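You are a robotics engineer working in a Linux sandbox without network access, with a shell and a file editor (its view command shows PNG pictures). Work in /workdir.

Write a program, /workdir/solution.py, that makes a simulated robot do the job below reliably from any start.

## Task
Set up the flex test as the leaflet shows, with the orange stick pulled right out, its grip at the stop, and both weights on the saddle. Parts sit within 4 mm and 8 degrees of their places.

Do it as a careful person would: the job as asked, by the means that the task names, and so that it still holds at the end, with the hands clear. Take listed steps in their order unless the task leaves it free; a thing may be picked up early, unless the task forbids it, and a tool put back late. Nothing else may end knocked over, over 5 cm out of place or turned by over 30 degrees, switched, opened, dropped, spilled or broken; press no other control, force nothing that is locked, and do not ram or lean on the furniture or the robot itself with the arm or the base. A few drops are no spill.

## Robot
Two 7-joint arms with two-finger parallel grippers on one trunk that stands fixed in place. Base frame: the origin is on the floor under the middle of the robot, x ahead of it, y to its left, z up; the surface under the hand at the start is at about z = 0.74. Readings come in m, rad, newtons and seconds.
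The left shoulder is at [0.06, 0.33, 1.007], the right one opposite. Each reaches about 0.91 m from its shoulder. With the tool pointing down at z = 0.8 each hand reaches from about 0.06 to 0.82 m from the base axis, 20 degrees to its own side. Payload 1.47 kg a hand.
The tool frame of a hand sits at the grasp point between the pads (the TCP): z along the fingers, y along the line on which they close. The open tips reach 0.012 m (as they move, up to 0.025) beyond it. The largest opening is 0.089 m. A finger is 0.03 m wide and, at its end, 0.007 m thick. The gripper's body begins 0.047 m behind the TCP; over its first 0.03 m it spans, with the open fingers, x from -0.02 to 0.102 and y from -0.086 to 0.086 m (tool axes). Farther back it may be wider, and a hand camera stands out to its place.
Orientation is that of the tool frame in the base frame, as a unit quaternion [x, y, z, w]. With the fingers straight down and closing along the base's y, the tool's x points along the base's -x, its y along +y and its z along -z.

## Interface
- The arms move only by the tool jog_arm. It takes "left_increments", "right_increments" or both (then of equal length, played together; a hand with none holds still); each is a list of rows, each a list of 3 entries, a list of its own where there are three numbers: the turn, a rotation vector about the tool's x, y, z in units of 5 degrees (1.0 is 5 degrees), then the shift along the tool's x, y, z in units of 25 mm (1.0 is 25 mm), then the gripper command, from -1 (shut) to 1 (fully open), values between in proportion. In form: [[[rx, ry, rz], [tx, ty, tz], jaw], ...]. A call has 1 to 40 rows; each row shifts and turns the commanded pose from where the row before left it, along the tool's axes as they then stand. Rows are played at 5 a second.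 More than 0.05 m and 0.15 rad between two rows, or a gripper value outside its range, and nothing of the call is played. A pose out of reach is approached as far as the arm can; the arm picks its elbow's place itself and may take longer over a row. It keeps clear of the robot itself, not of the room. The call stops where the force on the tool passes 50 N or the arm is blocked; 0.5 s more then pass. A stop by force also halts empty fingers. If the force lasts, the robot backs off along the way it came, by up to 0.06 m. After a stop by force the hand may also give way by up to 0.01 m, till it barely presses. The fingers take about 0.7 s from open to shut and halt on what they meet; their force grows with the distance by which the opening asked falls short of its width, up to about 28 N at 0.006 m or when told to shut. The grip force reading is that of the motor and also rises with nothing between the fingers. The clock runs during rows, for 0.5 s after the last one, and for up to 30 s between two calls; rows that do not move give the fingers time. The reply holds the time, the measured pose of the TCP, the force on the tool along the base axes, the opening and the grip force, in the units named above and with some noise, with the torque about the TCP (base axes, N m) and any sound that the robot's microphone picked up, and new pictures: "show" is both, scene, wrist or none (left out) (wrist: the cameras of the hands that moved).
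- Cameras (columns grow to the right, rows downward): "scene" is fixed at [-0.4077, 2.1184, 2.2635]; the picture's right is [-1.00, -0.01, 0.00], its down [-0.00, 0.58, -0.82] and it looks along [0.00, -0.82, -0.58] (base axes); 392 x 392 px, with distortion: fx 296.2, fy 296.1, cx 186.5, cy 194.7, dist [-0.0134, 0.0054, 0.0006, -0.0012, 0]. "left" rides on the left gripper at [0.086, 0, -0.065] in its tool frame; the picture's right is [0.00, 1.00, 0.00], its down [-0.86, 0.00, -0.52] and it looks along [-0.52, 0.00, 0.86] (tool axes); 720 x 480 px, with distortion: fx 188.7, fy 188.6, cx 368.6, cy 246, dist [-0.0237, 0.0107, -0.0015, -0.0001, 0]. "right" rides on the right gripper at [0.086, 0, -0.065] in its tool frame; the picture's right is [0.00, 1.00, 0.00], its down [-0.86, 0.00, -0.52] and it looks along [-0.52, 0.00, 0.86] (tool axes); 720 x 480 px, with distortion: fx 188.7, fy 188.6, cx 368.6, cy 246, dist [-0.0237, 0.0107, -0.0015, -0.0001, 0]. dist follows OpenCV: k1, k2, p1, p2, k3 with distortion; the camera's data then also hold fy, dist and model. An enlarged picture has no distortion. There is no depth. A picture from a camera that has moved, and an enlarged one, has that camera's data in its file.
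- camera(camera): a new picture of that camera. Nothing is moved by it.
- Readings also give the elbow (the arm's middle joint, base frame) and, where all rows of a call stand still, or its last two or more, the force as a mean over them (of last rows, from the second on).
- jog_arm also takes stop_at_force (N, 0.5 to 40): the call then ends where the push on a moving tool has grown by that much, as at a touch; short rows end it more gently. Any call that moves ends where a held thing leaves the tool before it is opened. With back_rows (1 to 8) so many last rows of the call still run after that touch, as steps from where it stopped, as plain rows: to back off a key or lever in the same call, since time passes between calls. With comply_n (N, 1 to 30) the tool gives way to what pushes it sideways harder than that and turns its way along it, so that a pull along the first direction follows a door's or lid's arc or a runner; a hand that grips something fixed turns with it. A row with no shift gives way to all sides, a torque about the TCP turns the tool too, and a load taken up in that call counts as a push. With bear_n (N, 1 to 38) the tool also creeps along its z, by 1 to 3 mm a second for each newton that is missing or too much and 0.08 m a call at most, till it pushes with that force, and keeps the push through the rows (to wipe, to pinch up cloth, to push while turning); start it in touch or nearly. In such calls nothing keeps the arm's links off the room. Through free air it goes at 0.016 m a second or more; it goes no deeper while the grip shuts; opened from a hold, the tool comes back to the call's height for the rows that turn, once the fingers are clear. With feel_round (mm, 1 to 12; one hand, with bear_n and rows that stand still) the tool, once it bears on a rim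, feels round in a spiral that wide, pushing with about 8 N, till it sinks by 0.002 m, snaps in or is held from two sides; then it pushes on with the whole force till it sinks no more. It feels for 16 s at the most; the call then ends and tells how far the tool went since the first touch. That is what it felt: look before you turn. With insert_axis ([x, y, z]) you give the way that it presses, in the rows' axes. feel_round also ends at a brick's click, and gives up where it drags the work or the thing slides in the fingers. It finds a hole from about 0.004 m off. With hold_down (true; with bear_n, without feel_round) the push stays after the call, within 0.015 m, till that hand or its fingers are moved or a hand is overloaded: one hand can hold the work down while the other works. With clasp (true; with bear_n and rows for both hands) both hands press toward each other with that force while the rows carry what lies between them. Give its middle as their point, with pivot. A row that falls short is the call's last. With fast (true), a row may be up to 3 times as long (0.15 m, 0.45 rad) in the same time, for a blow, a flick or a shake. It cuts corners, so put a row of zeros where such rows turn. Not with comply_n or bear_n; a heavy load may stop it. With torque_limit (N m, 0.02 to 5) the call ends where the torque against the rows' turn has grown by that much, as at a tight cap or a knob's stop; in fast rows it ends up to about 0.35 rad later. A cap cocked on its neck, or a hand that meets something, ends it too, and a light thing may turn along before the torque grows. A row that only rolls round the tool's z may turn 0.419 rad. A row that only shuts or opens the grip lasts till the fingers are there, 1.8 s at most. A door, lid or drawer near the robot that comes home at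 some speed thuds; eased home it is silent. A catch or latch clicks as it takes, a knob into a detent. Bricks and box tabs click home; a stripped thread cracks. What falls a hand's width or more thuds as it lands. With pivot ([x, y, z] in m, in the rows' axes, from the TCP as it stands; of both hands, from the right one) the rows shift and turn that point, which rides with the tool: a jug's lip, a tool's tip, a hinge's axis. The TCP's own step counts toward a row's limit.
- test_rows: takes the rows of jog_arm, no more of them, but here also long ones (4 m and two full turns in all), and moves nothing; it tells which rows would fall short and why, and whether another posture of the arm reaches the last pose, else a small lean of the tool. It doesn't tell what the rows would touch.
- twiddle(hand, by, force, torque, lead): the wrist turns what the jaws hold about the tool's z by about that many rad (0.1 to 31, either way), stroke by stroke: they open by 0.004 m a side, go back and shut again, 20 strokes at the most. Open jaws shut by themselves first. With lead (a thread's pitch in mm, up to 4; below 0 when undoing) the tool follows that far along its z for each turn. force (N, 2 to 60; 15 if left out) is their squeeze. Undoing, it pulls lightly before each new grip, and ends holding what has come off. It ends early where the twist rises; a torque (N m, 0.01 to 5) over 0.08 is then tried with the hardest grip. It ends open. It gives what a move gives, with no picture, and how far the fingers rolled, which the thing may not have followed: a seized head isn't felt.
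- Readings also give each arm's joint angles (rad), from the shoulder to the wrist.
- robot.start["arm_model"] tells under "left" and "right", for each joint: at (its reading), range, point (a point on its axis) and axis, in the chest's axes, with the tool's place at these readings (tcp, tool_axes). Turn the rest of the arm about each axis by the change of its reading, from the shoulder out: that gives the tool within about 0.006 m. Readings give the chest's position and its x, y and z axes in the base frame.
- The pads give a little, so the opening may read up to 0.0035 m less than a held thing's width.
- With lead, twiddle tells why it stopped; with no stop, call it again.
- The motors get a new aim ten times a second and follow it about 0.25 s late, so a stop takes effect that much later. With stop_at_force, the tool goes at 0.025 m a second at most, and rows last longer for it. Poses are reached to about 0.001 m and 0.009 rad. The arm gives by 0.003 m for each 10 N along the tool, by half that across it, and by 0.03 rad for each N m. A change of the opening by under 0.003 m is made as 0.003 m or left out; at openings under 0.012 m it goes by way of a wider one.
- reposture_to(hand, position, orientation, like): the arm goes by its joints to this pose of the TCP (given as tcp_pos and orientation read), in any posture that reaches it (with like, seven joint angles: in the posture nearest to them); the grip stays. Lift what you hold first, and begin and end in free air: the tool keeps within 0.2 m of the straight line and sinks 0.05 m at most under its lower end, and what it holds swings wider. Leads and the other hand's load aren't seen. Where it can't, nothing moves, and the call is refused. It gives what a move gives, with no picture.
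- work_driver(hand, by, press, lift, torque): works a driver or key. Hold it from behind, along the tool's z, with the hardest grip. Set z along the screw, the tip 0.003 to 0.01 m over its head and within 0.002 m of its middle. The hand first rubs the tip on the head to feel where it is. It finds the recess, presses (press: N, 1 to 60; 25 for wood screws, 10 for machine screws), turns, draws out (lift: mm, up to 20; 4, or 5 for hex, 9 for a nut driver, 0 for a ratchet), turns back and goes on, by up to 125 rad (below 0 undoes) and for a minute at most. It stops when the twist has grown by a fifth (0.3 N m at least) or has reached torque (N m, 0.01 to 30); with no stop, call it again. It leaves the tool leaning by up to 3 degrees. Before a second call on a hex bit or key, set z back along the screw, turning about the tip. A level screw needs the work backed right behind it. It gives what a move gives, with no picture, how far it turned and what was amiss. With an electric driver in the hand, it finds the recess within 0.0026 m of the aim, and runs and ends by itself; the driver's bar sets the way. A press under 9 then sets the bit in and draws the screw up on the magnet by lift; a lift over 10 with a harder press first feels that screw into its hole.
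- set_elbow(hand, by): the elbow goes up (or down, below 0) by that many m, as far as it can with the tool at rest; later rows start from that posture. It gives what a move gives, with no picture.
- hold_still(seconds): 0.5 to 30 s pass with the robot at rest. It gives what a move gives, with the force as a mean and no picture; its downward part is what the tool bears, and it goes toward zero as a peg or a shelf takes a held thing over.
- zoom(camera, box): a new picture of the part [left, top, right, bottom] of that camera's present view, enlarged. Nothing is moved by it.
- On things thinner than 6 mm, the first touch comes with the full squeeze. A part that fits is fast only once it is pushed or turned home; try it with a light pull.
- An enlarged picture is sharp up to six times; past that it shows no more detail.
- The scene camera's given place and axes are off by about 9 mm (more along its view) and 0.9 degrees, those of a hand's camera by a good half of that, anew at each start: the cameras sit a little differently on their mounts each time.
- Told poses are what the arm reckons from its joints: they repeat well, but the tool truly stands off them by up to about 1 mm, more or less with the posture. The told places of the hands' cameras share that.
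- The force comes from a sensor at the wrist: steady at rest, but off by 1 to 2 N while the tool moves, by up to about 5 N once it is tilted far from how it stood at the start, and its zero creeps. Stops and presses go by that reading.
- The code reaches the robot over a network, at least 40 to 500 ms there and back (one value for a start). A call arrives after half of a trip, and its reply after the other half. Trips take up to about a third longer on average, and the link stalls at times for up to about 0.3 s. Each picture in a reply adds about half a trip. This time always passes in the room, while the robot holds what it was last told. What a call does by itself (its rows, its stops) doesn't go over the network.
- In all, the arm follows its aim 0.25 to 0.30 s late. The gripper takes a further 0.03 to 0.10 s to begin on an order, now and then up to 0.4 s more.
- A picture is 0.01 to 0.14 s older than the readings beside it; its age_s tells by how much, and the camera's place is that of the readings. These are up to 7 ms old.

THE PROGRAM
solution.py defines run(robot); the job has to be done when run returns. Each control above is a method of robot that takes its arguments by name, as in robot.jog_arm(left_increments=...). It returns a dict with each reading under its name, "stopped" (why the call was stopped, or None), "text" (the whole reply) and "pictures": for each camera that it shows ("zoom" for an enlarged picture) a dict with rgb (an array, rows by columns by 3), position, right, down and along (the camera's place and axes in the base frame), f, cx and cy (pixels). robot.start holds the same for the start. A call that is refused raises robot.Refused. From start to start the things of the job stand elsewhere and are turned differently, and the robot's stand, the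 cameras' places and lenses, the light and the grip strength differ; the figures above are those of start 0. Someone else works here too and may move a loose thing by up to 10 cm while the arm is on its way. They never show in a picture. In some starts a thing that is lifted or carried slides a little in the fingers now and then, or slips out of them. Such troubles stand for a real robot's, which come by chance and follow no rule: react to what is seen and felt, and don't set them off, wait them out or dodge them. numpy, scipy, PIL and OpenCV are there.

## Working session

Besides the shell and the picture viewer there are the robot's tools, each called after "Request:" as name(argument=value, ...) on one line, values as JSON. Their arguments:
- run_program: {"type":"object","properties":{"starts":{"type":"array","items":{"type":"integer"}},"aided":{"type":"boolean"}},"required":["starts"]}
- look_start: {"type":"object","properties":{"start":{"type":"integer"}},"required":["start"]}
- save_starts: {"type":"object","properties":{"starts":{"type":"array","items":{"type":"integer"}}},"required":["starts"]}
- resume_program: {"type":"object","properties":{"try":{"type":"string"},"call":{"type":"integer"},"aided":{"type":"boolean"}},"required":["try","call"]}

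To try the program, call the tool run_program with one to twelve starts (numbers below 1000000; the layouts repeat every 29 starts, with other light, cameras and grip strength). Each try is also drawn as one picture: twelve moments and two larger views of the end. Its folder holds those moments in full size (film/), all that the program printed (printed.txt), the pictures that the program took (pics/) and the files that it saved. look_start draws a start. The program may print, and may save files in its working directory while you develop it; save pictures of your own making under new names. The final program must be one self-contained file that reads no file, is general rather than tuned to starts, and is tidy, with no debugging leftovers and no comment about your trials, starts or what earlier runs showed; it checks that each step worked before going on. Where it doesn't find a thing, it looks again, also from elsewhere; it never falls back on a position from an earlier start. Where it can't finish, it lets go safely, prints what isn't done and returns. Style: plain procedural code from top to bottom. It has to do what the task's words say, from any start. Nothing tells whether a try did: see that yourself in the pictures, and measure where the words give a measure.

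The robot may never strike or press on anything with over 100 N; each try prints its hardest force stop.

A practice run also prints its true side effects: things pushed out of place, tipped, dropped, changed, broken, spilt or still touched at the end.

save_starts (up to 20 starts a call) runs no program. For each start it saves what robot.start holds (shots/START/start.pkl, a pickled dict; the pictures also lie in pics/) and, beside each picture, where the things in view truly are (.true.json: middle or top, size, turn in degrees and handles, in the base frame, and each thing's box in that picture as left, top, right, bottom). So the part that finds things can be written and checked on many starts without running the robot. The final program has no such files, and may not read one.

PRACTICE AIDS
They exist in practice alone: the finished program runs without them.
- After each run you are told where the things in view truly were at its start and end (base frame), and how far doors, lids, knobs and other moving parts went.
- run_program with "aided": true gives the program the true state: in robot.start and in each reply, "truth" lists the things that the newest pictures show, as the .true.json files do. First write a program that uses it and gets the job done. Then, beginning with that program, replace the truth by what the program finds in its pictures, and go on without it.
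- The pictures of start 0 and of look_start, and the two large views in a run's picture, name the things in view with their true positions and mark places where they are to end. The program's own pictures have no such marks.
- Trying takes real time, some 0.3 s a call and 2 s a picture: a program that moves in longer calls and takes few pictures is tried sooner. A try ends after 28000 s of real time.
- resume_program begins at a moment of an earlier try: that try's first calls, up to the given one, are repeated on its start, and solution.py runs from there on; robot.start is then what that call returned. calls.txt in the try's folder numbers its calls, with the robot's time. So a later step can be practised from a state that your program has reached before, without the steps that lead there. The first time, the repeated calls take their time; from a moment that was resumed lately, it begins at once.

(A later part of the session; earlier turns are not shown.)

```bash
cd /workdir && cat src/a_geometry.py src/b_shapes.py src/d_arm.py
```

```text
"""Sets up the flex test as its leaflet shows: both rests, the stick, the saddle and the two weights.

Things are found by fitting their shapes to the hand cameras' pictures and are put in place by touch.
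Each step is checked by sight; after trouble the hands are emptied and the table is searched afresh.
"""
import collections
import functools
import itertools

import cv2
import numpy as np
from scipy.spatial import ConvexHull
from scipy.spatial.transform import Rotation

MM = 0.001
X, Y, Z = np.eye(3)

link = {}                                   # the robot
state = {}                                  # its latest readings
jaws = {}                                   # the opening asked of each hand
lenses = {}                                 # a full picture from each hand's camera, for its lens data
mounts = {}                                 # how each hand's camera sits off its told place
bias = {}                                   # how each hand's readings differ from its camera's told place
table_colour = {}                           # the table as each hand's camera shows it
world = {}                                  # the things that have been found, by name
notes = {}                                  # where the bed was last seen, and which hand is at work
mounted = []                                # the steps that are done
setbacks = collections.Counter()            # the troubles that each hand has had with each thing
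unreached = collections.defaultdict(list)   # the poses that each hand could not reach


class Trouble(Exception):
    """A step did not go as meant."""


# ---------------------------------------------------------------- poses (4 x 4 matrices)

def frame(place=(0, 0, 0), turn=np.eye(3)):
    pose = np.eye(4)
    pose[:3, :3], pose[:3, 3] = turn, place
    return pose


def shift(x=0.0, y=0.0, z=0.0):
    return frame((x, y, z))


def spin(axis, degrees):
    return frame(turn=Rotation.from_rotvec(np.asarray(axis) * np.radians(degrees)).as_matrix())


def twist(step):
    return frame(step[:3], Rotation.from_rotvec(step[3:]).as_matrix())


def untwist(pose):
    return np.r_[pose[:3, 3], Rotation.from_matrix(pose[:3, :3]).as_rotvec()]


def inverse(pose):
    return frame(-pose[:3, :3].T @ pose[:3, 3], pose[:3, :3].T)


def apply(pose, points):
    return np.asarray(points) @ pose[:3, :3].T + pose[:3, 3]


def unit(vector):
    return vector / np.maximum(np.linalg.norm(vector, axis=-1, keepdims=True), 1e-12)


def bearing(vector):
    return np.degrees(np.arctan2(vector[1], vector[0]))


def nearest_turn(angle, to):
    return to + (angle - to + 180) % 360 - 180


def slope(pose):
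    return np.degrees(np.arccos(np.clip(pose[2, 2], -1, 1)))


# ---------------------------------------------------------------- shapes (built in mm, kept in m)
# A shape is a set of convex solids, with points on its visible edges and its round shafts.
# It is told by the first of its colours, which all its solids have unless "tinted" lists some.

def new_shape(spacing, *colours):
    return {"spacing": spacing, "points": np.zeros((0, 3)), "tangents": np.zeros((0, 3)),
            "shafts": [], "corners": [], "planes": [], "colours": colours}


def add_edge_points(shape, points, tangents):
    shape["points"] = np.vstack([shape["points"], points * MM])
    shape["tangents"] = np.vstack([shape["tangents"], np.broadcast_to(tangents, points.shape)])


def spread(length, spacing):
    count = max(1, round(length / spacing))
    return (np.arange(count) + 0.5) / count


def add_line(shape, a, b):
    a, b = np.array(a, float), np.array(b, float)
    share = spread(np.linalg.norm(b - a), shape["spacing"])
    add_edge_points(shape, a + share[:, None] * (b - a), unit(b - a))


def circle(axis, count):
    angle = np.arange(count)[:, None] * 2 * np.pi / count
    return np.cos(angle) * np.cross(Y, axis) + np.sin(angle) * Y


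def add_ring(shape, centre, axis, radius):
    spokes = circle(axis, 16 if radius < 6 else 32 if radius < 15 else 72)
    add_edge_points(shape, np.array(centre) + radius * spokes, np.cross(axis, spokes))


def add_solid(shape, corners):
    corners = np.array(corners, float) * MM
    shape["corners"].append(corners)
    shape["planes"].append(np.unique(ConvexHull(corners).equations.round(6), axis=0))


def add_profile(shape, outline, x0, x1):
    """Edges of an outline in (y, z) drawn out along x."""
    for a, b in zip(outline, outline[1:] + outline[:1]):
        add_line(shape, (x0, *a), (x1, *a))
        add_line(shape, (x0, *a), (x0, *b))
        add_line(shape, (x1, *a), (x1, *b))


def add_block(shape, xs, ys, zs, edges=True):
    add_solid(shape, list(itertools.product(xs, ys, zs)))
    if edges:
        add_profile(shape, [(ys[0], zs[0]), (ys[1], zs[0]), (ys[1], zs[1]), (ys[0], zs[1])], *xs)


def add_shaft(shape, foot, axis, radius, length, rims=(0, 1)):
    foot = np.array(foot, float)
    spokes = radius * circle(axis, 16 if radius < 15 else 36)
    add_solid(shape, np.vstack([foot + spokes, foot + spokes + axis * length]))
    stations = spread(length, min(shape["spacing"], 2.5)) * length
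    shape["shafts"].append((foot * MM, axis, radius * MM, stations * MM))
    for end in rims:
        add_ring(shape, foot + axis * length * end, axis, radius)


def edge_points(shape, eye):
    """Edge points and their tangents, with the shafts' outlines as seen from eye."""
    points, tangents = [shape["points"]], [shape["tangents"]]
    for foot, axis, radius, stations in shape["shafts"]:
        out = eye - foot - axis * ((eye - foot) @ axis)
        cos = min(radius / np.linalg.norm(out), 1)
        for side in (-1, 1):
            rim = cos * unit(out) + side * np.sqrt(1 - cos * cos) * np.cross(axis, unit(out))
            points.append(foot + radius * rim + stations[:, None] * axis)
            tangents.append(np.tile(axis, (len(stations), 1)))
    return np.vstack(points), np.vstack(tangents)


def hidden(shape, eye, points, margin):
    """Which points the shape, grown by margin, hides from eye (all in the shape's frame)."""
    covered = np.zeros(len(points), bool)
    for planes in shape["planes"]:
        start = planes[:, :3] @ eye + planes[:, 3] - margin
        rate = (points - eye) @ planes[:, :3].T + 1e-12
        cross = -start / rate
        covered |= np.where(rate < 0, cross, 0).max(1).clip(0) < np.where(rate > 0, cross, 1).min(1).clip(None, 1)
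    return covered


def distance_to(shape, points):
    """A lower bound on each point's distance from the shape; below zero inside it."""
    return np.min([(points @ planes[:, :3].T + planes[:, 3]).max(1) for planes in shape["planes"]], axis=0)


def surface_points(shape):
    if "surface" not in shape:
        sides = [foot + radius * spoke + stations[::2, None] * axis
                 for foot, axis, radius, stations in shape["shafts"] for spoke in circle(axis, 6)]
        shape["surface"] = np.vstack([shape["points"][::2]] + sides + [corners[:8] for corners in shape["corners"]])
    return shape["surface"]


def gap_between(shape, pose, other_shape, other_pose):
    """About the least distance between two shapes; one that is over 0.05 m may be given too short."""
    relative = inverse(other_pose) @ pose
    points, others = apply(relative, surface_points(shape)), surface_points(other_shape)
    apart = np.maximum(points.min(0) - others.max(0), others.min(0) - points.max(0)).max()
    if apart > 0.05:
        return apart
    return min(distance_to(other_shape, points).min(), distance_to(shape, apply(inverse(relative), others)).min())


# ---------------------------------------------------------------- the kit and the hand

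BED_TOP, STOP_FACE, PIN_TOP, POST_TOP = 20, -242, 37.5, 114
GRIP_PINS, TIP_PINS, POSTS = -185, 205, 21
STICK_AXIS, SADDLE_SEAT, SADDLE_TOP, SADDLE_PIN, WEIGHT_TOP = 62, 69, 13.7, 56, 16
TRAVEL, BUTT = 120, -1.6
BOARD_LENGTH, BOARD_TOP = 300, 9
TUBE, HANDLE = 0.0168, 0.0236
TABLE = 0.74
MAX_OPENING, JAW_ROOM, TIGHT_ROOM, PICK_HOVER, RELAY_COST = 0.0889, 0.014, 0.008, 0.07, 5
CAMERA_IN_TOOL = shift(0.086, 0, -0.065) @ spin(Y, -31.15) @ spin(Z, 90)


def add_pin(shape, x, y, foot, top, radius, chamfer):
    add_shaft(shape, (x, y, foot), Z, radius, top - chamfer - foot)
    add_ring(shape, (x, y, top), Z, radius - chamfer)
    add_solid(shape, np.vstack([(x, y, top - cut) + circle(Z, 12) * (radius - chamfer + cut) for cut in (0, chamfer)]))


def bed_shape():
    shape = new_shape(3, "black")
    add_block(shape, (-249.4, 249.4), (-49.4, 49.4), (2.4, BED_TOP))
    add_block(shape, (-249.7, STOP_FACE - 0.5), (-15.8, 15.8), (BED_TOP, 76))
    for side in (-1, 1):
        add_pin(shape, GRIP_PINS, side * 26, BED_TOP, PIN_TOP, 2.95, 1.45)
        add_pin(shape, TIP_PINS, side * 20, BED_TOP, PIN_TOP, 2.95, 1.45)
        add_pin(shape, POSTS, side * 33, BED_TOP, POST_TOP, 3.95, 1.8)
    shape["tinted"] = [1]
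    return shape


def rest_shape(hole, top, groove, colour):
    shape = new_shape(1.5, colour)
    end, wall, flange, face = hole + 6.8, hole - 6.95, 11.6, 12.93
    half = [(end, 0), (end, flange), (wall, flange), (wall, top), (wall - 2.05, top)]
    add_profile(shape, half + [(0, groove)] + [(-y, z) for y, z in half[::-1]], -face, face)
    add_block(shape, (-face, face), (-end, end), (0, flange), edges=False)
    for side in (-1, 1):
        cheek = [(-2, 0), (wall, 0), (wall, top), (wall - 2.05, top), (-2, groove - 2)]
        add_solid(shape, [(x, side * y, z) for x in (-face, face) for y, z in cheek])
        add_ring(shape, (0, side * hole, flange), Z, 3.65)
    return shape


def saddle_shape():
    shape = new_shape(1.5, "red")
    add_block(shape, (-21.8, 21.8), (-41.9, 41.9), (0, SADDLE_TOP))
    for side in (-1, 1):
        add_shaft(shape, (0, side * 33, SADDLE_TOP), Z, 7.85, 16)
        add_ring(shape, (0, side * 33, SADDLE_TOP + 16), Z, 4.4)
    add_pin(shape, 0, 0, SADDLE_TOP, SADDLE_PIN - 0.2, 3.95, 1.85)
    return shape


def weight_shape():
    shape = new_shape(1.5, "brass")
    add_shaft(shape, (0, 0, 0.3), Z, 21.95, WEIGHT_TOP - 0.6)
    for z in (0, WEIGHT_TOP):
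        add_ring(shape, (0, 0, z), Z, 4.65)
    return shape


def stick_shape(middle=None, tip=None):
    """The stick along x from its butt, its two sections drawn out by so many mm; without these, its handle end."""
    shape = new_shape(2.5, *(("orange", "black") if middle is None else ("black", "orange")))
    pieces = [(1.4, 118.7, 11.8, (0, 1)), (118.7, 202.8, 8.27, ()), (202.8, 216, 9.6, (0, 1) if middle else (0,))]
    if middle is not None:
        both = middle + tip
        pieces += [(216, 218.5 + middle, 7.25, ()), (218.5 + middle, 231.5 + middle, 8.65, (0, 1)),
                   (231.5 + middle, 233.7 + both, 6, ()), (233.7 + both, 258.7 + both, 7.7, (0, 1)),
                   (258.7 + both, 266 + both, 3, ())]
    for start, end, radius, rims in pieces:
        add_shaft(shape, (start, 0, 0), X, radius, end - start, rims)
    shape["tinted"] = [0] if middle is None else [2, 4, 6]
    return shape


def board_shape(width, chocks=()):
    shape = new_shape(5)
    add_block(shape, (-BOARD_LENGTH / 2, BOARD_LENGTH / 2), (-width / 2, width / 2), (0, BOARD_TOP))
    for x in chocks:
        add_block(shape, (x - 6, x + 6), (-14, 14), (BOARD_TOP, 32), edges=False)
    return shape


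def leaflet_shape():
    shape = new_shape(6, "black", "blue", "red", "orange", "brass")
    add_solid(shape, [(x, y, z) for y in (-210, 210) for x, z in [(0, 0), (190, 0), (148, 263)]])
    sheet = [(0.5, -210, 1), (0.5, 210, 1), (148, 210, 263), (148, -210, 263)]
    for a, b in zip(sheet, sheet[1:] + sheet[:1]):
        add_line(shape, a, b)
    return shape


def finger_tip(width):
    """How far the finger tips reach beyond the TCP at an opening (m)."""
    return np.sqrt(0.055 ** 2 - (width / 2 - 0.009) ** 2) - 0.0312


def hand_shape(width, whole=True):
    return hand_shape_mm(round(width / MM * 2) / 2, whole)


@functools.lru_cache(maxsize=None)
def hand_shape_mm(width, whole):
    shape = new_shape(6, "black")
    pad, tip = width / 2, finger_tip(width * MM) / MM
    for side in (-1, 1):
        add_block(shape, (-16, 16), (side * pad, side * (pad + 7)), (tip - 41, tip))
        add_block(shape, (-8, 8), (side * (pad + 7), side * (pad + 14)), (tip - 45, tip - 13))
        knuckle = [(pad + 2, tip - 41), (pad + 18, tip - 37), (pad + 35, tip - 60), (45, -95), (12, -70)]
        add_solid(shape, [(x, side * y, z) for x in (-13, 13) for y, z in knuckle])
        add_profile(shape, [(side * y, z) for y, z in knuckle], -13, 13)
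    add_block(shape, (-23, 23), (-60, 60), (-80, -47))
    if whole:
        add_block(shape, (-52, 52), (-52, 52), (-247, -75))
        add_block(shape, (21, 104), (-24, 24), (-100, -47))
    return shape


def finger_outline(width):
    """The edges of the fingers that the hand's own camera sees against the room."""
    shape = new_shape(1)
    pad, tip = width / MM / 2, finger_tip(width) / MM
    for side in (-1, 1):
        for a, b in [((-15.1, 0, -6), (-15.1, 0, -31)), ((-10, 0, 0), (10, 0, 0)),
                     ((15.57, 6.92, -6), (15.57, 6.92, -12)), ((7.52, 13.9, -18), (7.52, 13.9, -31)),
                     ((14.93, 3, -0.57), (14.93, 5.5, -0.57))]:
            add_line(shape, *[(x, side * (pad + y), tip + z) for x, y, z in (a, b)])
    return shape


# Each part: its colour, the turns about z that leave it the same, how it may lie toppled, and its holds.
# A hold is the yaw of the jaws, the width, the lowest and highest level gripped (mm) and a cost.
REST_TOPPLED = [spin(Y, 90), spin(X, 114), spin(X, 180)]
WEIGHT = {"shape": weight_shape(), "turns": range(0, 360, 15), "toppled": [spin(X, 90)],
          "holds": [(0, 44, 2.5, 16, 0)]}
KIT = {"grip rest": {"shape": rest_shape(26, 41.5, 24.5, "black"), "turns": (0, 180),
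                     "toppled": REST_TOPPLED, "holds": [(90, 26, 8, 36, 0), (0, 38, 20, 41, 0.3)]},
       "tip rest": {"shape": rest_shape(20, 44.35, 33.25, "blue"), "turns": (0, 180),
                    "toppled": REST_TOPPLED, "holds": [(90, 26, 12, 40, 0), (0, 26, 20, 44, 0.3)]},
       "stick": {"shape": stick_shape()},
       "saddle": {"shape": saddle_shape(), "turns": (0, 180),
                  "toppled": [spin(Y, 90), spin(Y, 113), spin(X, 92), spin(X, 145)],
                  "holds": [(90, 44, 2.5, 13.7, 0), (90, 8, 20, 54, 1),
                            (0, 8, 32, 54, 2), (45, 8, 32, 54, 2), (135, 8, 32, 54, 2)]},
       "first weight": WEIGHT, "second weight": WEIGHT}
BED = bed_shape()

# The boards on which the kit is laid out: width (mm), chocks (mm along it) and the side of the table (y) it is on.
BOARDS = {"parts board": (160, (), (-0.45, 0.2)), "stick board": (140, (-100, 55), (0.3, 0.8))}
SLABS = ["bed", *BOARDS]

# Where each part goes on the bed (x, z), and how far over that it first meets its pins (mm).
SEATS = {"grip rest": (GRIP_PINS, BED_TOP, PIN_TOP - BED_TOP),
         "tip rest": (TIP_PINS, BED_TOP, PIN_TOP - BED_TOP),
         "saddle": (POSTS, SADDLE_SEAT, POST_TOP - SADDLE_SEAT),
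         "first weight": (POSTS, SADDLE_SEAT + SADDLE_TOP, SADDLE_PIN - SADDLE_TOP),
         "second weight": (POSTS, SADDLE_SEAT + SADDLE_TOP + WEIGHT_TOP, SADDLE_PIN - SADDLE_TOP - WEIGHT_TOP)}


# ---------------------------------------------------------------- moving the arms

SIDE = {"left": 1, "right": -1}
OTHER = {"left": "right", "right": "left"}
SHOULDER = {hand: np.array([0.06, 0.33 * side, 1.007]) for hand, side in SIDE.items()}
DOWN = spin(Y, 180)


def call(control, **arguments):
    reply = getattr(link["robot"], control)(**arguments)
    state.update({key: value for key, value in reply.items() if key != "pictures"})
    return reply


def reading(hand):
    return frame(state[hand + "_tcp_pos"], Rotation.from_quat(state[hand + "_orientation"]).as_matrix())


def tool(hand):
    """The tool's pose, in step with the told place of its camera."""
    return shift(*bias[hand]) @ reading(hand)


def opening(hand):
    return state[hand + "_gripper_width"]


def hand_pose(place, yaw):
    return shift(*place) @ spin(Z, yaw) @ DOWN


def lean_and_yaw(pose):
    """A tool's turn as a yaw (degrees) about the vertical, then a lean (a rotation vector)."""
    axis = np.cross(-Z, pose[:3, 2])
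    lean = unit(axis) * np.arctan2(np.linalg.norm(axis), -pose[2, 2])
    return lean, bearing((twist(np.r_[0, 0, 0, -lean]) @ pose @ DOWN)[:3, 0])


def heading(hand, place):
    return bearing(np.asarray(place) - SHOULDER[hand])


def wrist_roll(hand, pose):
    """The last joint's angle (degrees from its middle) that a pose needs."""
    flange = apply(pose, (0, 0, -0.247))
    return nearest_turn(lean_and_yaw(pose)[1] - heading(hand, flange) - 180, 0)


def arm_stretch(hand, pose):
    """The distance from the shoulder to the wrist that a pose needs."""
    flange, axis = apply(pose, (0, 0, -0.247)), pose[:3, 2]
    out = flange - SHOULDER[hand]
    return np.linalg.norm(out - 0.076 * unit(out - axis * (out @ axis)))


def within_reach(hand, pose):
    failed = any((np.abs(pose - other) < (0.2, 0.2, 0.2, 0.02)).all() for other in unreached[hand])
    return 0.2 < arm_stretch(hand, pose) < 0.635 and abs(wrist_roll(hand, pose)) < 168 and not failed


def unwound_yaw(hand, pose):
    return nearest_turn(lean_and_yaw(pose)[1], heading(hand, apply(pose, (0, 0, -0.247))) + 180 * SIDE[hand])


def present_yaw(hand):
    roll = 180 + np.degrees(state[hand + "_joint angles"][6])
    return nearest_turn(lean_and_yaw(tool(hand))[1], heading(hand, tool(hand)[:3, 3]) + SIDE[hand] * roll)


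def path_through(hand, goals, stride=0.04, pivot=(0, 0, 0), short_way=False):
    """Poses, a row apart, from the present one through the goals; pivot moves in straight lines."""
    path, start, yaw = [], tool(hand), present_yaw(hand)
    for goal in goals:
        lean, (goal_lean, goal_yaw) = lean_and_yaw(start)[0], lean_and_yaw(goal)
        goal_yaw = nearest_turn(goal_yaw, yaw) if short_way else unwound_yaw(hand, goal)
        a, b = apply(start, pivot), apply(goal, pivot)
        turn = np.linalg.norm(goal_lean - lean) + np.radians(abs(goal_yaw - yaw))
        count = int(max((np.linalg.norm(b - a) + turn * np.linalg.norm(pivot)) / stride, turn / 0.14)) + 1
        for share in np.arange(1, count + 1) / count:
            path.append(twist(np.r_[a + share * (b - a), lean + share * (goal_lean - lean)])
                        @ spin(Z, yaw + share * (goal_yaw - yaw)) @ DOWN @ shift(*-np.array(pivot)))
        start, yaw = goal, goal_yaw
    return path


def rows_along(hand, path):
    jaw = float(np.clip(2 * jaws[hand] / MAX_OPENING - 1, -1, 1))
    steps = [untwist(inverse(a) @ b) for a, b in zip([tool(hand)] + path, path)]
    return [[(np.degrees(step[3:]) / 5).tolist(), (step[:3] / 0.025).tolist(), jaw] for step in steps]


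def can_follow(hand, path):
    rows = rows_along(hand, path[::-(len(path) // 41 + 1)][::-1])
    return "fall short" not in link["robot"].test_rows(**{hand + "_increments": rows})["text"]


def follow(hand, path, **options):
    """Plays a path and tells why it was stopped, if it was."""
    rows = rows_along(hand, path)
    for first in range(0, len(rows), 40):
        stopped = call("jog_arm", **{hand + "_increments": rows[first:first + 40]}, **options)["stopped"]
        if stopped:
            return stopped
    return None


def move(hand, goal, stride=0.02, **options):
    """A short, straight move that ends at rest."""
    return follow(hand, path_through(hand, [goal], stride, short_way=True) + [goal], **options)


def set_jaws(hand, width):
    jaws[hand] = width
    follow(hand, [tool(hand)] * 5)


# ---------------------------------------------------------------- taking pictures

def shoot(hand, box=None):
    if box is None:
        picture = call("camera", camera=hand)["pictures"][hand]
    else:
        picture = call("zoom", camera=hand, box=[int(round(edge)) for edge in box])["pictures"]["zoom"]
    shot = new_shot(picture, hand, opening(hand))
    bias[hand] = shot["tool"][:3, 3] - reading(hand)[:3, 3]
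    return shot


def shoot_at(hand, points, least=120):
    """An enlarged picture that takes in the points (base frame) with a margin."""
    seen = apply(inverse(tool(hand) @ CAMERA_IN_TOOL @ mounts[hand]["pose"]), points)
    pixels = to_pixels(lenses[hand], seen)
    size = np.array(lenses[hand]["rgb"].shape[1::-1])
    low, high = pixels.min(0), pixels.max(0)
    half = size / 2 * np.clip(max(((high - low + 16) / size).max(), least / size[0]), 0, 1)
    middle = np.clip((low + high) / 2, half, size - half)
    return shoot(hand, np.r_[middle - half, middle + half])


def calibrate(hand):
    """Finds how the hand's camera sits on its mount from pictures of the fingers."""
    wide = lenses[hand]
    pad, tip = wide["width"] / MM / 2, finger_tip(wide["width"]) / MM
    rim = [((-13, 0, -z), (-20, -1, -z)) for z in range(4, 32, 3)]
    rim += [((14, 5, -z), (10, 17, -z)) for z in range(4, 32, 3)]
    rim += [((x, 0, -3), (x, -1, 3)) for x in range(-12, 13, 4)] + [((13, y, -3), (16, y, 2)) for y in (1, 3, 5)]
    rim = np.vstack([(np.array(rim) + (0, pad, tip)) * (MM, side * MM, MM) for side in (-1, 1)])
    dark = cv2.GaussianBlur(-np.log(wide["rgb"].max(2).clip(40, 110).astype(np.float32)), (0, 0), 0.8)
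    offsets = np.array(list(itertools.product(np.arange(-21, 21.1, 1.5) * MM, repeat=3)))
    pixels = to_pixels(wide, apply(inverse(CAMERA_IN_TOOL), rim.reshape(-1, 3)) - offsets[:, None])
    contrast = np.nan_to_num(sample(dark, pixels).reshape(len(offsets), -1, 2) @ (1, -1)).mean(1)
    mounts[hand]["pose"] = frame(offsets[np.argsort(-contrast)[:8]].mean(0))

    shots = []
    for width in (MAX_OPENING, 0.03):
        set_jaws(hand, width)
        outline = new_thing(finger_outline(opening(hand)), np.eye(4), hand)
        points = outline["shape"]["points"]
        for part in ([points] if width < 0.05 else [points[points[:, 1] > 0], points[points[:, 1] < 0]]):
            shots.append(shoot_at(hand, apply(tool(hand), part), least=170))
            shots[-1]["fingers"] = outline
    set_jaws(hand, MAX_OPENING)
    fit(shots, [(mounts[hand], (5, 5, 5, 0.6, 0.6, 0.6))], reaches=(24, 16, 10, 6, 4, 3, 3))
    return np.mean([agreement([shot], shot["fingers"])[0] for shot in shots]) > 0.7
```

```bash
cd /workdir && cat src/e_plan.py src/f_find.py
```

```text
# ---------------------------------------------------------------- keeping clear of things

PARKED = {"left": hand_pose((0.36, 0.58, 1.04), 150), "right": hand_pose((0.36, -0.52, 1.04), -150)}
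PARKED_JOINTS = [0.1, -0.5, -0.6, 2.15, -0.3, 1.36, -0.9]


def held_by(hand):
    return next((name for name, thing in world.items() if thing["hand"] == hand), None)


def pose_of(name):
    thing = world[name]
    return tool(thing["hand"]) @ thing["pose"] if thing["hand"] else thing["pose"]


def place_of(name):
    return apply(pose_of(name), middle_of(world[name]["shape"]))


def seat_of(name):
    """Where a part belongs, and how far over that it first meets its pins."""
    x, z, entry = SEATS[name]
    return world["bed"]["pose"] @ shift(x * MM, 0, z * MM), entry * MM


def clearance(shape, pose, names):
    gaps = [gap_between(shape, pose, world[name]["shape"], world[name]["pose"])
            for name in names if name in world and world[name]["hand"] is None]
    return min(gaps + [1.0])


def height_over_table(shape, pose):
    return apply(pose, surface_points(shape))[:, 2].min() - TABLE


def room_on_the_way(hand, pose, floor):
    """The room around a hand and its load at a pose, and over a level so high above the table."""
    movers = [(hand_shape(max(jaws[hand], opening(hand))), pose)]
    if held_by(hand):
        load = world[held_by(hand)]
        movers.append((load["shape"], pose @ load["pose"]))
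    return min(min(clearance(*mover, world), height_over_table(*mover) - floor) for mover in movers)


def at_height(pose, z):
    return shift(z=max(z - pose[2, 3], 0)) @ pose


def route(hand, goal, margin, pivot=(0, 0, 0), lift=0):
    """A path up, across and down to goal, as low as leaves room on the way."""
    start, best = tool(hand), (-1, None)
    inward = shift(*(SHOULDER[hand] - (start[:3, 3] + goal[:3, 3]) / 2) * (0.25, 0.25, 0))
    floor = 0.055 * (np.linalg.norm(start[:2, 3] - goal[:2, 3]) > 0.03)
    easy = max(0.64, arm_stretch(hand, start), arm_stretch(hand, goal))
    for z in np.arange(min(start[2, 3] + lift, goal[2, 3] + lift, 1.15), 1.16, 0.02):
        first, last = at_height(start, z), at_height(goal, z)
        for goals in ([first, last], [first, inward @ first, inward @ last, last]):
            across = path_through(hand, goals, pivot=pivot)[len(path_through(hand, [first])) - 1:]
            room = min(room_on_the_way(hand, pose, floor) for pose in across[::2] + [last])
            strain = max(max(arm_stretch(hand, pose) for pose in across) - easy, 0)
            best = max(best, (min(room, margin) - strain, goals), key=lambda entry: entry[0])
        if best[0] >= margin:
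            break
    return path_through(hand, best[1] + [goal], pivot=pivot) + [goal]


def travel(hand, goal, margin=0.018, pivot=(0, 0, 0)):
    """Takes a hand to goal, higher up where the arm needs it; an empty hand may unwind at its parking place first."""
    stopped = "out of reach"
    for lift, afresh in ((0, False), (0.07, False), (0.14, False), (0, True), (0.1, False)):
        if afresh and not held_by(hand):
            park(hand)
        path = route(hand, goal, margin, pivot, lift)
        if can_follow(hand, path):
            stopped = follow(hand, path)
            break
    else:
        unreached[hand].append(goal)
    check_grip(hand)
    if stopped or np.linalg.norm(tool(hand)[:3, 3] - goal[:3, 3]) > 0.01:
        raise Trouble(f"the {hand} hand did not get through ({stopped})")


def park(hand):
    """Takes a hand out of the way and unwinds its arm there."""
    goal = PARKED[hand]
    if np.linalg.norm(tool(hand)[:3, 3] - goal[:3, 3]) > 0.02:
        if follow(hand, route(hand, goal, 0.04)):
            raise Trouble(f"the {hand} hand met something on its way aside")
    if np.abs(np.array(state[hand + "_joint angles"]) - PARKED_JOINTS).max() > 0.5:
        call("reposture_to", hand=hand, position=goal[:3, 3].tolist(), like=PARKED_JOINTS,
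             orientation=Rotation.from_matrix(goal[:3, :3]).as_quat().tolist())


def unwind(hand):
    if np.abs(state[hand + "_joint angles"][0:3:2]).max() > 1.4:
        park(hand)


def check_grip(hand):
    """Notices when the load has left the jaws, or when they have closed on a thinner piece of it."""
    name = held_by(hand)
    if name and opening(hand) < world[name]["width"] - 0.005:
        set_jaws(hand, 0)
        world[name]["width"] = opening(hand)
        if opening(hand) < 0.004:
            del world[name]
        raise Trouble(f"the {name} slipped in the {hand} hand")


# ---------------------------------------------------------------- choosing hand and hold

def grasps(name):
    """Ways to hold a part: the tool's pose in the part's frame, the width gripped and a cost."""
    found, toppled = [], slope(world[name]["pose"]) > 35
    for yaw, width, low, high, cost in KIT[name]["holds"]:
        if toppled:
            ways = [(pitch, level, depth, (13 - depth) / 5) for pitch in range(-180, 180, 12) for depth in (3, 8, 13)
                    for level in low + (high - low) * spread(high - low, 12)]
        else:
            ways = []
            for pitch in (0, 12, -12, 24, -24):
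                lean = np.radians(abs(pitch))
                tips = low + 10 * np.sin(lean) + 5 * (1 - np.cos(lean))
                ways.append((pitch, (tips + high) / 2, (high - tips) / 2 / np.cos(lean), (pitch / 20) ** 2))
        for pitch, level, depth, extra in ways:
            aimed = shift(z=level * MM) @ spin(Z, yaw) @ DOWN @ spin(Y, pitch)
            pose = aimed @ shift(z=depth * MM - finger_tip(width * MM))
            if not toppled or gap_between(hand_shape(width * MM + JAW_ROOM), pose, KIT[name]["shape"], np.eye(4)) > MM:
                found.append({"pose": pose, "width": width * MM, "cost": cost + extra})
    return found


def pose_cost(hand, pose, width, name, hover, room=JAW_ROOM):
    """How awkward it is for a hand to stand at pose, its jaws just clear of width; infinite where it cannot."""
    above = shift(z=hover) @ pose
    if pose[2, 2] > -0.35 or not (within_reach(hand, pose) and within_reach(hand, above)):
        return np.inf
    shape, lifted = hand_shape(width + room), shift(z=0.004) @ pose
    under = min(clearance(shape, lifted, SLABS), height_over_table(shape, lifted))
    beside = clearance(shape, lifted, set(world) - {name, "leaflet", *SLABS})
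    beside = min(beside, clearance(shape, pose, ["leaflet"]) - 0.008)
    if under < 0.004 or beside < 0.002:
        return np.inf
    stretch = max(arm_stretch(hand, pose), arm_stretch(hand, above))
    return (max(0.007 - under, 0) / 0.002 + (max(0.012 - beside, 0) / 0.006) ** 2 + (max(stretch - 0.6, 0) / 0.03) ** 2
            + (wrist_roll(hand, pose) / 170) ** 6)


def best_turn(hand, name, part_pose, grasp, hover):
    """Of a part's like poses, the one that suits a hand with this grasp best, with its cost."""
    poses = [part_pose @ spin(Z, turn) for turn in KIT[name]["turns"]]
    costs = [pose_cost(hand, pose @ grasp["pose"], grasp["width"], name, hover) for pose in poses]
    return min(costs), poses[np.argmin(costs)]


def free_spot(name):
    """A bare place on the table that both hands reach with ease."""
    spots = [shift(x, y, TABLE) for x in np.arange(0.3, 0.5, 0.02) for y in np.arange(-0.12, 0.2, 0.02)]
    room = [min(clearance(WEIGHT["shape"], spot, set(world) - {name}), 0.08)
            - 0.1 * np.linalg.norm(spot[:2, 3] - (0.42, 0.03)) for spot in spots]
    return spots[np.argmax(room)][:3, 3]


def standing(hand, name, grasp, spot):
    """How a part so held is best put down at a spot, as nearly upright as the hand allows: the cost and its pose."""
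    attitudes = [(abs(tilt) / 8, spin(grasp["pose"][:3, 1], tilt)) for tilt in sorted(range(-104, 105, 8), key=abs)]
    options = []
    for handicap, attitude in attitudes + [(20, frame(turn=pose_of(name)[:3, :3]))]:
        for yaw in range(0, 360, 45):
            pose = lying(name, spin(Z, yaw) @ attitude, spot, TABLE)
            lean = 180 - slope(pose @ grasp["pose"])
            options.append((pose_cost(hand, pose @ grasp["pose"], grasp["width"], name, 0.05)
                            + handicap + (lean / 45) ** 2, pose))
        if min(cost for cost, _ in options) < handicap + 1:
            break
    return min(options, key=lambda option: option[0])


def new_plan(hand, pose, width, cost, direct=False, room=JAW_ROOM, slack=0.005):
    """A way to take a thing: the jaws open by room over its width, and should close to within slack of it."""
    return {"hand": hand, "tool": pose, "width": width, "cost": cost, "direct": direct, "room": room, "slack": slack}


def grasp_plans(name):
    """A direct grasp also serves at the part's seat; any other serves to move it or to stand it up."""
    spot = free_spot(name)
    for hand, grasp in itertools.product(SIDE, grasps(name)):
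        cost, pose = best_turn(hand, name, world[name]["pose"], grasp, PICK_HOVER)
        if np.isfinite(cost):
            seat_cost = best_turn(hand, name, seat_of(name)[0], grasp, 0.06)[0]
            direct = seat_cost < RELAY_COST and slope(world[name]["pose"]) <= 35
            cost += grasp["cost"] + (seat_cost if direct else RELAY_COST + standing(hand, name, grasp, spot)[0])
            yield new_plan(hand, pose @ grasp["pose"], grasp["width"], cost, direct)


def pinch_plans(name):
    """Ways to nip whatever piece of a hemmed-in part stands out, so as to move it."""
    shape = world[name]["shape"]
    grid = np.array(list(itertools.product(np.arange(-60, 60, 2.5) * MM, repeat=3)))
    points = apply(pose_of(name), np.vstack([surface_points(shape), grid[distance_to(shape, grid) < 0]]))
    yaws = [bearing(axis) + turn for axis in pose_of(name)[:3, :3].T if abs(axis[2]) < 0.6 for turn in (90, -90)]
    for yaw, pitch, roll, aside, depth in itertools.product(yaws, range(-45, 46, 15), (0, -12, 12),
                                                            range(-30, 31, 15), (7, 13)):
        aim = hand_pose(place_of(name), yaw) @ spin(Y, pitch) @ spin(X, roll) @ shift(aside * MM)
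        x, y, z = apply(inverse(aim), points).T
        tips = z[np.abs(x) < 0.008].min(initial=1) + depth * MM
        between, on_pads = y[(np.abs(x) < 0.018) & (z < tips)], y[(np.abs(x) < 0.012) & (z < tips - 0.004)]
        if len(on_pads) and 0.006 < np.ptp(between) < MAX_OPENING - TIGHT_ROOM:
            width = np.ptp(between)
            pose = aim @ shift(0, between.min() + width / 2, tips - finger_tip(width))
            cost = (13 - depth) / 3 + (pitch / 30) ** 2 + abs(roll) / 8 + abs(aside) / 15
            cost += (width - np.ptp(on_pads)) / 0.002
            for hand in SIDE:
                yield new_plan(hand, pose, width, cost + pose_cost(hand, pose, width, name, PICK_HOVER, TIGHT_ROOM),
                               room=TIGHT_ROOM, slack=width / 2)


def choose(name, *kinds, ready=None):
    """The cheapest plan of the first kind that has one; setbacks shake the choice up."""
    for plans in kinds:
        plans = [plan for plan in plans if np.isfinite(plan["cost"])]
        for number, plan in enumerate(plans):
            failures = setbacks[name, plan["hand"]]
            plan["cost"] += failures * (0.6 + 0.4 * np.sin(number + failures)) - 1.5 * (plan["hand"] == ready)
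        if plans:
            return min(plans, key=lambda plan: plan["cost"])
    return None


def plan_pick(name, ready=None):
    plan = choose(name, grasp_plans(name), pinch_plans(name), ready=ready)
    if plan is None:
        raise Trouble(f"no hand can get at the {name}")
    return plan


# ---------------------------------------------------------------- finding things

VIEWS = {"left": [hand_pose((0.52, 0.24, 1.08), 3), hand_pose((0.5, 0.42, 1.05), 75), hand_pose((0.5, 0.2, 1.05), 180),
                  hand_pose((0.62, 0.3, 1.02), 20)],
         "right": [hand_pose((0.52, -0.17, 1.08), 3), hand_pose((0.52, -0.2, 1.05), -80),
                   hand_pose((0.55, -0.2, 1.05), -180), hand_pose((0.66, -0.2, 1.0), -10)]}
BED_PLAY = (6, 6, 1.5, 0.15, 0.15, 2)


def around(place, radius):
    return place + radius * np.vstack([np.eye(3), -np.eye(3)]) * (1, 1, 0.6)


def overview(hand, view):
    travel(hand, VIEWS[hand][view], margin=0.04)
    shot = shoot(hand)
    if hand not in table_colour:
        learn_table_colour(shot)
    return shot


def brightness(shot):
    """The picture's brightness, without the fingers and what is known to stand on the table."""
    image = blurred(shot, 1.2).mean(2)
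    for thing in [own_hand(shot)] + [world[name] for name in ["bed"] if name in world]:
        image[cv2.dilate(silhouette(shot, thing, thing["shape"]["corners"]), np.ones((5, 5))) > 0] = np.nan
    return image


def note_bed(bed):
    """Takes a new pose of the bed, and with it of what is mounted on it."""
    world["bed"], notes["bed was at"] = bed, [bed["pose"]]
    for name in mounted:
        world[name]["pose"] = stick_seat() if name == "stick" else seat_of(name)[0]


def find_bed(wide, name):
    poses = scan(wide, brightness(wide), rectangle_rim(500, 100, BED_TOP), (0.36, 0.84), (-0.2, 0.5), range(-180, 0, 3))
    for pose in notes.get("bed was at", []) + poses[:4]:
        shot = shoot_at(wide["hand"], outline_of(new_thing(BED, pose)))
        starts = [pose @ spin(Z, turn) @ shift(x * MM) for turn in (0, 180) for x in (0, -6, 6, -12, 12)]
        score, bed = best_fit([shot], BED, starts, BED_PLAY, screens_for(name, wide["hand"]), (20, 12, 6, 3))
        if score > 0.68:
            note_bed(bed)
            return


def find_leaflet(wide, name):
    rim = [[(x, y, max(0, 1.78 * x)) for x in (8, -8)] for y in range(-200, 201, 20)]
    rim += [[(x, side * (210 + out), 1.78 * x) for out in (-8, 8)] for x in range(10, 140, 15) for side in (-1, 1)]
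    poses = scan(wide, brightness(wide), rim, (0.55, 0.95), (-0.2, 0.5), range(-42, 43, 3))
    leaflet = new_thing(leaflet_shape(), poses[0])
    fit([wide], [(leaflet, (15, 15, 1, 0.3, 0.3, 5))], reaches=(8, 6, 4, 3))
    if agreement([wide], leaflet)[0] > 0.6:
        world[name] = leaflet


def find_board(wide, name):
    width, chocks, side = BOARDS[name]
    wood = colour_mask(wide, "wood").astype(np.float32)
    poses = scan(wide, wood, rectangle_rim(BOARD_LENGTH, width, BOARD_TOP), (0.36, 0.84), side, range(-90, 90, 4))
    board = new_thing(board_shape(width, chocks), poses[0])
    shot = shoot_at(wide["hand"], outline_of(board))
    fit([shot], [(board, (10, 10, 0.3, 0.1, 0.1, 5))], reaches=(24, 12, 6, 3))
    if chocks and "stick" in world and pose_of("stick")[:3, 0] @ board["pose"][:3, 0] < 0:
        board["pose"] = board["pose"] @ spin(Z, 180)
    if agreement([shot], board)[0] > 0.6:
        world[name] = board


def look_at(hand, name, place):
    """Takes an enlarged picture of a place and notes the thing if it is there."""
    if name == "stick":
        score, thing = recognise_stick(shoot_at(hand, around(place, 0.17) * (1, 1, 0) + Z * place), place)
    else:
        score, thing = recognise_part(shoot_at(hand, around(place, 0.06)), name, place)
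    if score > 0.6:
        world[name] = thing
    return score > 0.6


def find_loose(wide, name):
    return any(look_at(wide["hand"], name, place) for place in patches(wide, name)[:4])


def find(names):
    """Looks for things from one view after another till all are found."""
    finders = {"bed": find_bed, "leaflet": find_leaflet, "parts board": find_board, "stick board": find_board}
    for hand in SIDE:
        if tool(hand)[2, 3] < TABLE + 0.24:
            park(hand)
    for name in names:
        world.pop(name, None)
    for view, hand in itertools.product(range(4), SIDE):
        usual = ("bed", "leaflet", "stick", "stick board")
        wanted = [name for name in names if name not in world and (view or hand == "right" or name in usual)]
        if wanted:
            if view or tool(OTHER[hand])[1, 3] * SIDE[hand] > -0.15:
                park(OTHER[hand])
            wide = overview(hand, view)
            for name in wanted:
                finders.get(name, find_loose)(wide, name)
    missing = [name for name in names if name not in world and name not in ("leaflet", *BOARDS)]
    if missing:
        raise Trouble("not found: " + ", ".join(missing))


def refit_bed(hand, x):
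    """Fits the bed afresh, above all around x (mm along it), from where the hand is."""
    pose = world["bed"]["pose"]
    near = list(itertools.product((x - 40, x + 40), (-52, 52), (BED_TOP, POST_TOP if x == POSTS else PIN_TOP)))
    shots = [shoot_at(hand, apply(pose, np.array(near) * MM)), shoot(hand)]
    starts = [(0, 0, 0), (-5, 0, 0), (5, 0, 0), *itertools.product((-3, 3), (-2, 2), (-2, 2))]
    score, bed = best_fit(shots, BED, [pose @ shift(*np.array(start) * MM) for start in starts], BED_PLAY,
                          screens_for("bed", hand))
    if score < 0.68:
        raise Trouble("the bed is not where it was")
    note_bed(bed)
```

```bash
cd /workdir && cat src/g_parts.py src/i_main.py
```

```text
# ---------------------------------------------------------------- picking up and putting down

def creep(hand, goal, force, stride=0.001, **options):
    """Moves straight towards goal till something is felt; tells whether it was."""
    stopped = follow(hand, path_through(hand, [goal], stride, short_way=True), stop_at_force=force, **options)
    check_grip(hand)
    return bool(stopped)


def settle_at(hand, goal):
    """Moves to goal and corrects what the readings show to be left."""
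    for _ in range(3):
        stopped = move(hand, goal, stride=0.005, stop_at_force=5)
        check_grip(hand)
        if stopped:
            raise Trouble(f"the {hand} hand met something")
        left = untwist(inverse(tool(hand)) @ goal)
        if np.linalg.norm(left[:2]) < 0.7 * MM and np.linalg.norm(left[3:]) < 0.01:
            return


def stand_over(plan):
    hand = notes["working"] = plan["hand"]
    park(OTHER[hand])
    jaws[hand] = plan["width"] + plan["room"]
    travel(hand, shift(z=PICK_HOVER) @ plan["tool"])


def take(name, plan):
    """Lowers the open fingers round a thing, where they may touch down a little early, and shuts them on it."""
    hand, goal = plan["hand"], plan["tool"]
    stand_over(plan)
    if creep(hand, shift(z=0.004) @ goal, 5, stride=0.003) or creep(hand, goal, 4):
        if tool(hand)[2, 3] > goal[2, 3] + 0.006:
            raise Trouble(f"the fingers met something beside the {name}")
        move(hand, shift(z=0.001) @ tool(hand))
    set_jaws(hand, 0)
    if abs(opening(hand) - plan["width"]) > plan["slack"]:
        raise Trouble(f"the jaws did not close on the {name} as expected")
    world[name] = dict(world[name], pose=inverse(tool(hand)) @ pose_of(name), hand=hand, width=opening(hand))


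def let_go(hand, rise=0.07):
    name = held_by(hand)
    if name:
        world[name] = dict(world[name], pose=pose_of(name), hand=None)
    set_jaws(hand, min(opening(hand) + JAW_ROOM, MAX_OPENING))
    move(hand, shift(z=rise) @ tool(hand), stride=0.012)


def pick(name):
    """Picks a part up after a last look from just over it; gives the plan that it followed."""
    plan = plan_pick(name)
    for _ in range(4):
        hand, expected = plan["hand"], place_of(name)
        park(OTHER[hand])
        unwind(hand)
        stand_over(plan)
        if not look_at(hand, name, expected) and not find_loose(shoot(hand), name):
            raise Trouble(f"the {name} is not where it was")
        plan = plan_pick(name, ready=hand)
        if plan["hand"] == hand and np.linalg.norm(place_of(name) - expected) < 0.02:
            take(name, plan)
            move(hand, shift(z=0.03) @ tool(hand), stride=0.006)
            check_grip(hand)
            return plan
    raise Trouble(f"the {name} gives no steady picture")


def look_in_hand(hand):
    """Finds how the part sits between the fingers, where it may have slid or swung."""
    name = held_by(hand)
    held, pads = world[name], shift(z=finger_tip(opening(hand)) - 0.01)
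    shot = shoot_at(hand, np.vstack([outline_of(dict(held, pose=pose_of(name))), around(place_of(name), 0.035)]))
    best = (0, None)
    for across, along, swings, tries in (([0], (0, 3, 6), [0], 3),
                                         (range(-12, 13, 3), range(-3, 19, 3), range(-12, 13, 6), 30),
                                         (range(-12, 13, 4), range(-4, 21, 4), range(-72, 73, 8), 60)):
        guesses = [dict(held, pose=shift(x * MM, 0, z * MM) @ pads @ spin(Y, swing) @ inverse(pads) @ held["pose"])
                   for x, z, swing in itertools.product(across, along, swings)]
        best = max(best, recognise(shot, name, guesses, (3, 3, 3, 4, 4, 3), tries=tries), key=lambda entry: entry[0])
        if best[0] > 0.8:
            break
    if best[0] < 0.6:
        raise Trouble(f"the {name} cannot be made out between the fingers")
    world[name] = best[1]


def present_grasp(hand):
    held = world[held_by(hand)]
    return {"pose": inverse(held["pose"]), "width": held["width"]}


def put_down(hand, pose):
    """Takes the load to a pose on the table, lowers it till it touches and lets go."""
    goal = pose @ present_grasp(hand)["pose"]
    travel(hand, shift(z=0.05) @ goal, margin=0.03)
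    creep(hand, shift(z=-0.02) @ goal, 3, stride=0.002)
    let_go(hand)


def set_aside(hand):
    name = held_by(hand)
    cost, pose = standing(hand, name, present_grasp(hand), free_spot(name))
    if not np.isfinite(cost):
        raise Trouble(f"the {name} cannot be put down as it is held")
    put_down(hand, pose)
    if not look_at(hand, name, place_of(name)):
        find([name])


def height_over(hand, goal):
    """How high the held part is over its goal; a look tells whether it has slid in the fingers."""
    name = held_by(hand)
    before, was = world[name], place_of(name)
    look_in_hand(hand)
    if np.linalg.norm(place_of(name) - was) < 0.003:
        world[name] = before
    return pose_of(name)[2, 3] - goal[2, 3]


def press_home(hand, goal, entry):
    """Lowers the held part onto its pins; where it lands on them, lifts it and tries a little aside."""
    untried = [np.zeros(3)] + [apply(spin(Z, angle), X * radius * MM)
                               for radius, first in ((1.2, 0), (2.3, 30)) for angle in range(first, 360, 60)]
    hint = np.zeros(3)
    while untried:
        untried.sort(key=lambda spot: np.linalg.norm(spot - hint) + np.linalg.norm(spot) / 2)
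        aside = untried.pop(0)
        settle_at(hand, shift(*aside + Z * (entry + 0.003)) @ goal @ present_grasp(hand)["pose"])
        at_rest, left = np.array(state[hand + "_force"]), entry + 0.003
        for _ in range(3):
            creep(hand, shift(z=-left - 0.005) @ tool(hand), 10, comply_n=1.5)
            push = (np.array(state[hand + "_force"]) - at_rest) * (1, 1, 0)
            before, left = left, height_over(hand, goal)
            if left < 0.003:
                return True
            if left > entry - 0.006 or before - left < 0.001:
                break
        hint = aside + unit(push) * 1.2 * MM * (np.linalg.norm(push) > 0.6)
        move(hand, shift(z=entry + 0.003 - left) @ tool(hand), stride=0.005)
        check_grip(hand)
    return False


def seat_part(hand):
    """Brings the held part over its pins, lines it up by sight and puts it on."""
    name = held_by(hand)
    seat, entry = seat_of(name)
    cost, goal = best_turn(hand, name, seat, present_grasp(hand), entry + 0.02)
    if not np.isfinite(cost):
        return False
    turn = inverse(seat) @ goal
    for _ in range(2):
        travel(hand, shift(z=entry + 0.025) @ seat_of(name)[0] @ turn @ present_grasp(hand)["pose"])
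        look_in_hand(hand)
        refit_bed(hand, SEATS[name][0])
        goal = seat_of(name)[0] @ turn
        if not np.isfinite(pose_cost(hand, goal @ present_grasp(hand)["pose"], world[name]["width"], name, 0.02)):
            return False
        settle_at(hand, shift(z=entry + 0.01) @ goal @ present_grasp(hand)["pose"])
        look_in_hand(hand)
        if press_home(hand, goal, entry):
            let_go(hand, rise=entry + 0.04)
            return True
    return False


def is_seated(hand, name):
    """Looks whether the part is in its place."""
    world[name] = new_thing(KIT[name]["shape"], seat_of(name)[0])
    refit_bed(hand, SEATS[name][0])
    del world[name]
    seat, screens = seat_of(name)[0], screens_for(name, hand)
    part = new_thing(KIT[name]["shape"], seat)
    shot = shoot_at(hand, np.vstack([outline_of(part), around(apply(seat, middle_of(part["shape"])), 0.04)]))
    fit([shot], [(part, (2, 2, 3, 2, 2, 2))], screens=screens, reaches=(20, 12, 6, 3))
    coloured = colour_mask(shot, part["shape"]["colours"][0])[silhouette(shot, part) > 0].mean()
    error = untwist(inverse(seat) @ part["pose"])
    if (coloured > 0.35 and agreement([shot], part, screens)[0] > 0.55 and np.linalg.norm(error[:2]) < 0.003
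            and abs(error[2]) < 0.004 and np.linalg.norm(error[3:]) < np.radians(5)):
        world[name] = part
    return name in world


def mount_part(name):
    for _ in range(5):
        plan = pick(name)
        hand = plan["hand"]
        look_in_hand(hand)
        if plan["direct"] and seat_part(hand):
            if is_seated(hand, name):
                return
            raise Trouble(f"the {name} does not look seated")
        set_aside(hand)
    raise Trouble(f"the {name} could not be brought to its place")


# ---------------------------------------------------------------- the job

STEPS = ["grip rest", "tip rest", "stick", "saddle", "first weight", "second weight"]
SEARCH_ORDER = ["bed", "leaflet", "parts board", *STEPS, "stick board"]


def wake(robot):
    for store in (state, jaws, lenses, mounts, bias, table_colour, world, notes, mounted, setbacks, unreached):
        store.clear()
    link["robot"] = robot
    state.update({key: value for key, value in robot.start.items() if key != "pictures"})
    for hand in SIDE:
        lenses[hand] = new_shot(robot.start["pictures"][hand], hand, opening(hand))
        mounts[hand], bias[hand], jaws[hand] = {"pose": np.eye(4)}, np.zeros(3), MAX_OPENING
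    for hand in SIDE:
        for view in range(4):
            if calibrate(hand):
                break
            travel(hand, VIEWS[hand][view])
            lenses[hand] = shoot(hand)
        else:
            raise Trouble(f"the {hand} camera does not show its fingers")


def empty_hands():
    """Puts down whatever the hands hold and lifts them clear."""
    for hand in sorted(SIDE, key=lambda hand: held_by(hand) is not None):
        try:
            if held_by(hand) == "stick":
                put_stick_down(hand)
            elif held_by(hand):
                set_aside(hand)
        except Exception as trouble:
            print("While putting down:", trouble)
        if held_by(hand):
            follow(hand, path_through(hand, [shift(z=TABLE - tool(hand)[2, 3]) @ tool(hand)], 0.003, short_way=True),
                   stop_at_force=3)
        if tool(hand)[2, 3] < TABLE + 0.2:
            let_go(hand)


def in_place(name):
    """Looks whether a step that met trouble has come out right all the same."""
    if name == "stick":
        find(["stick"])
        return np.linalg.norm((pose_of("stick") - stick_seat())[:3, 3]) < 0.03 and stick_is_laid()
    seat = seat_of(name)[0]
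    views = [(hand, hand_pose(seat[:3, 3] + 0.13 * Z, heading(hand, seat[:3, 3]) + 150 * SIDE[hand]) @ shift(-0.04))
             for hand in SIDE]
    hand, view = min(views, key=lambda entry: arm_stretch(*entry))
    park(OTHER[hand])
    jaws[hand] = MAX_OPENING
    travel(hand, view)
    return is_seated(hand, name)


def carry_out(name):
    """Does one step; after trouble it empties the hands, looks at everything afresh and tries again."""
    for attempt in range(10):
        try:
            if attempt:
                empty_hands()
                find(["bed"])
                if in_place(name):
                    return
            if attempt or "bed" not in world:
                find([other for other in SEARCH_ORDER if other not in world or other in STEPS[len(mounted):]])
            return mount_stick() if name == "stick" else mount_part(name)
        except Exception as trouble:
            print(f"Trouble with the {name}: {trouble}")
            setbacks[name, notes.get("working")] += 1
    raise Trouble(f"gave up on the {name}")


def stick_has_stayed():
    """Looks whether the stick is still right out and at the stop under its load."""
    for _ in range(3):
        try:
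            return stick_is_laid()
        except Trouble as trouble:
            print("Trouble with the last look:", trouble)
            empty_hands()
    return False


def run(robot):
    try:
        wake(robot)
        for name in STEPS:
            carry_out(name)
            mounted.append(name)
        if not stick_has_stayed():
            mounted.remove("stick")
    except Exception as trouble:
        print("Stopping:", trouble)
    try:
        empty_hands()
        for hand in SIDE:
            park(hand)
    except Exception as trouble:
        print("The hands may not be clear:", trouble)
    undone = [name for name in STEPS if name not in mounted]
    print("Not seen in place: " + ", ".join(undone) if undone else "The flex test is set up.")
```

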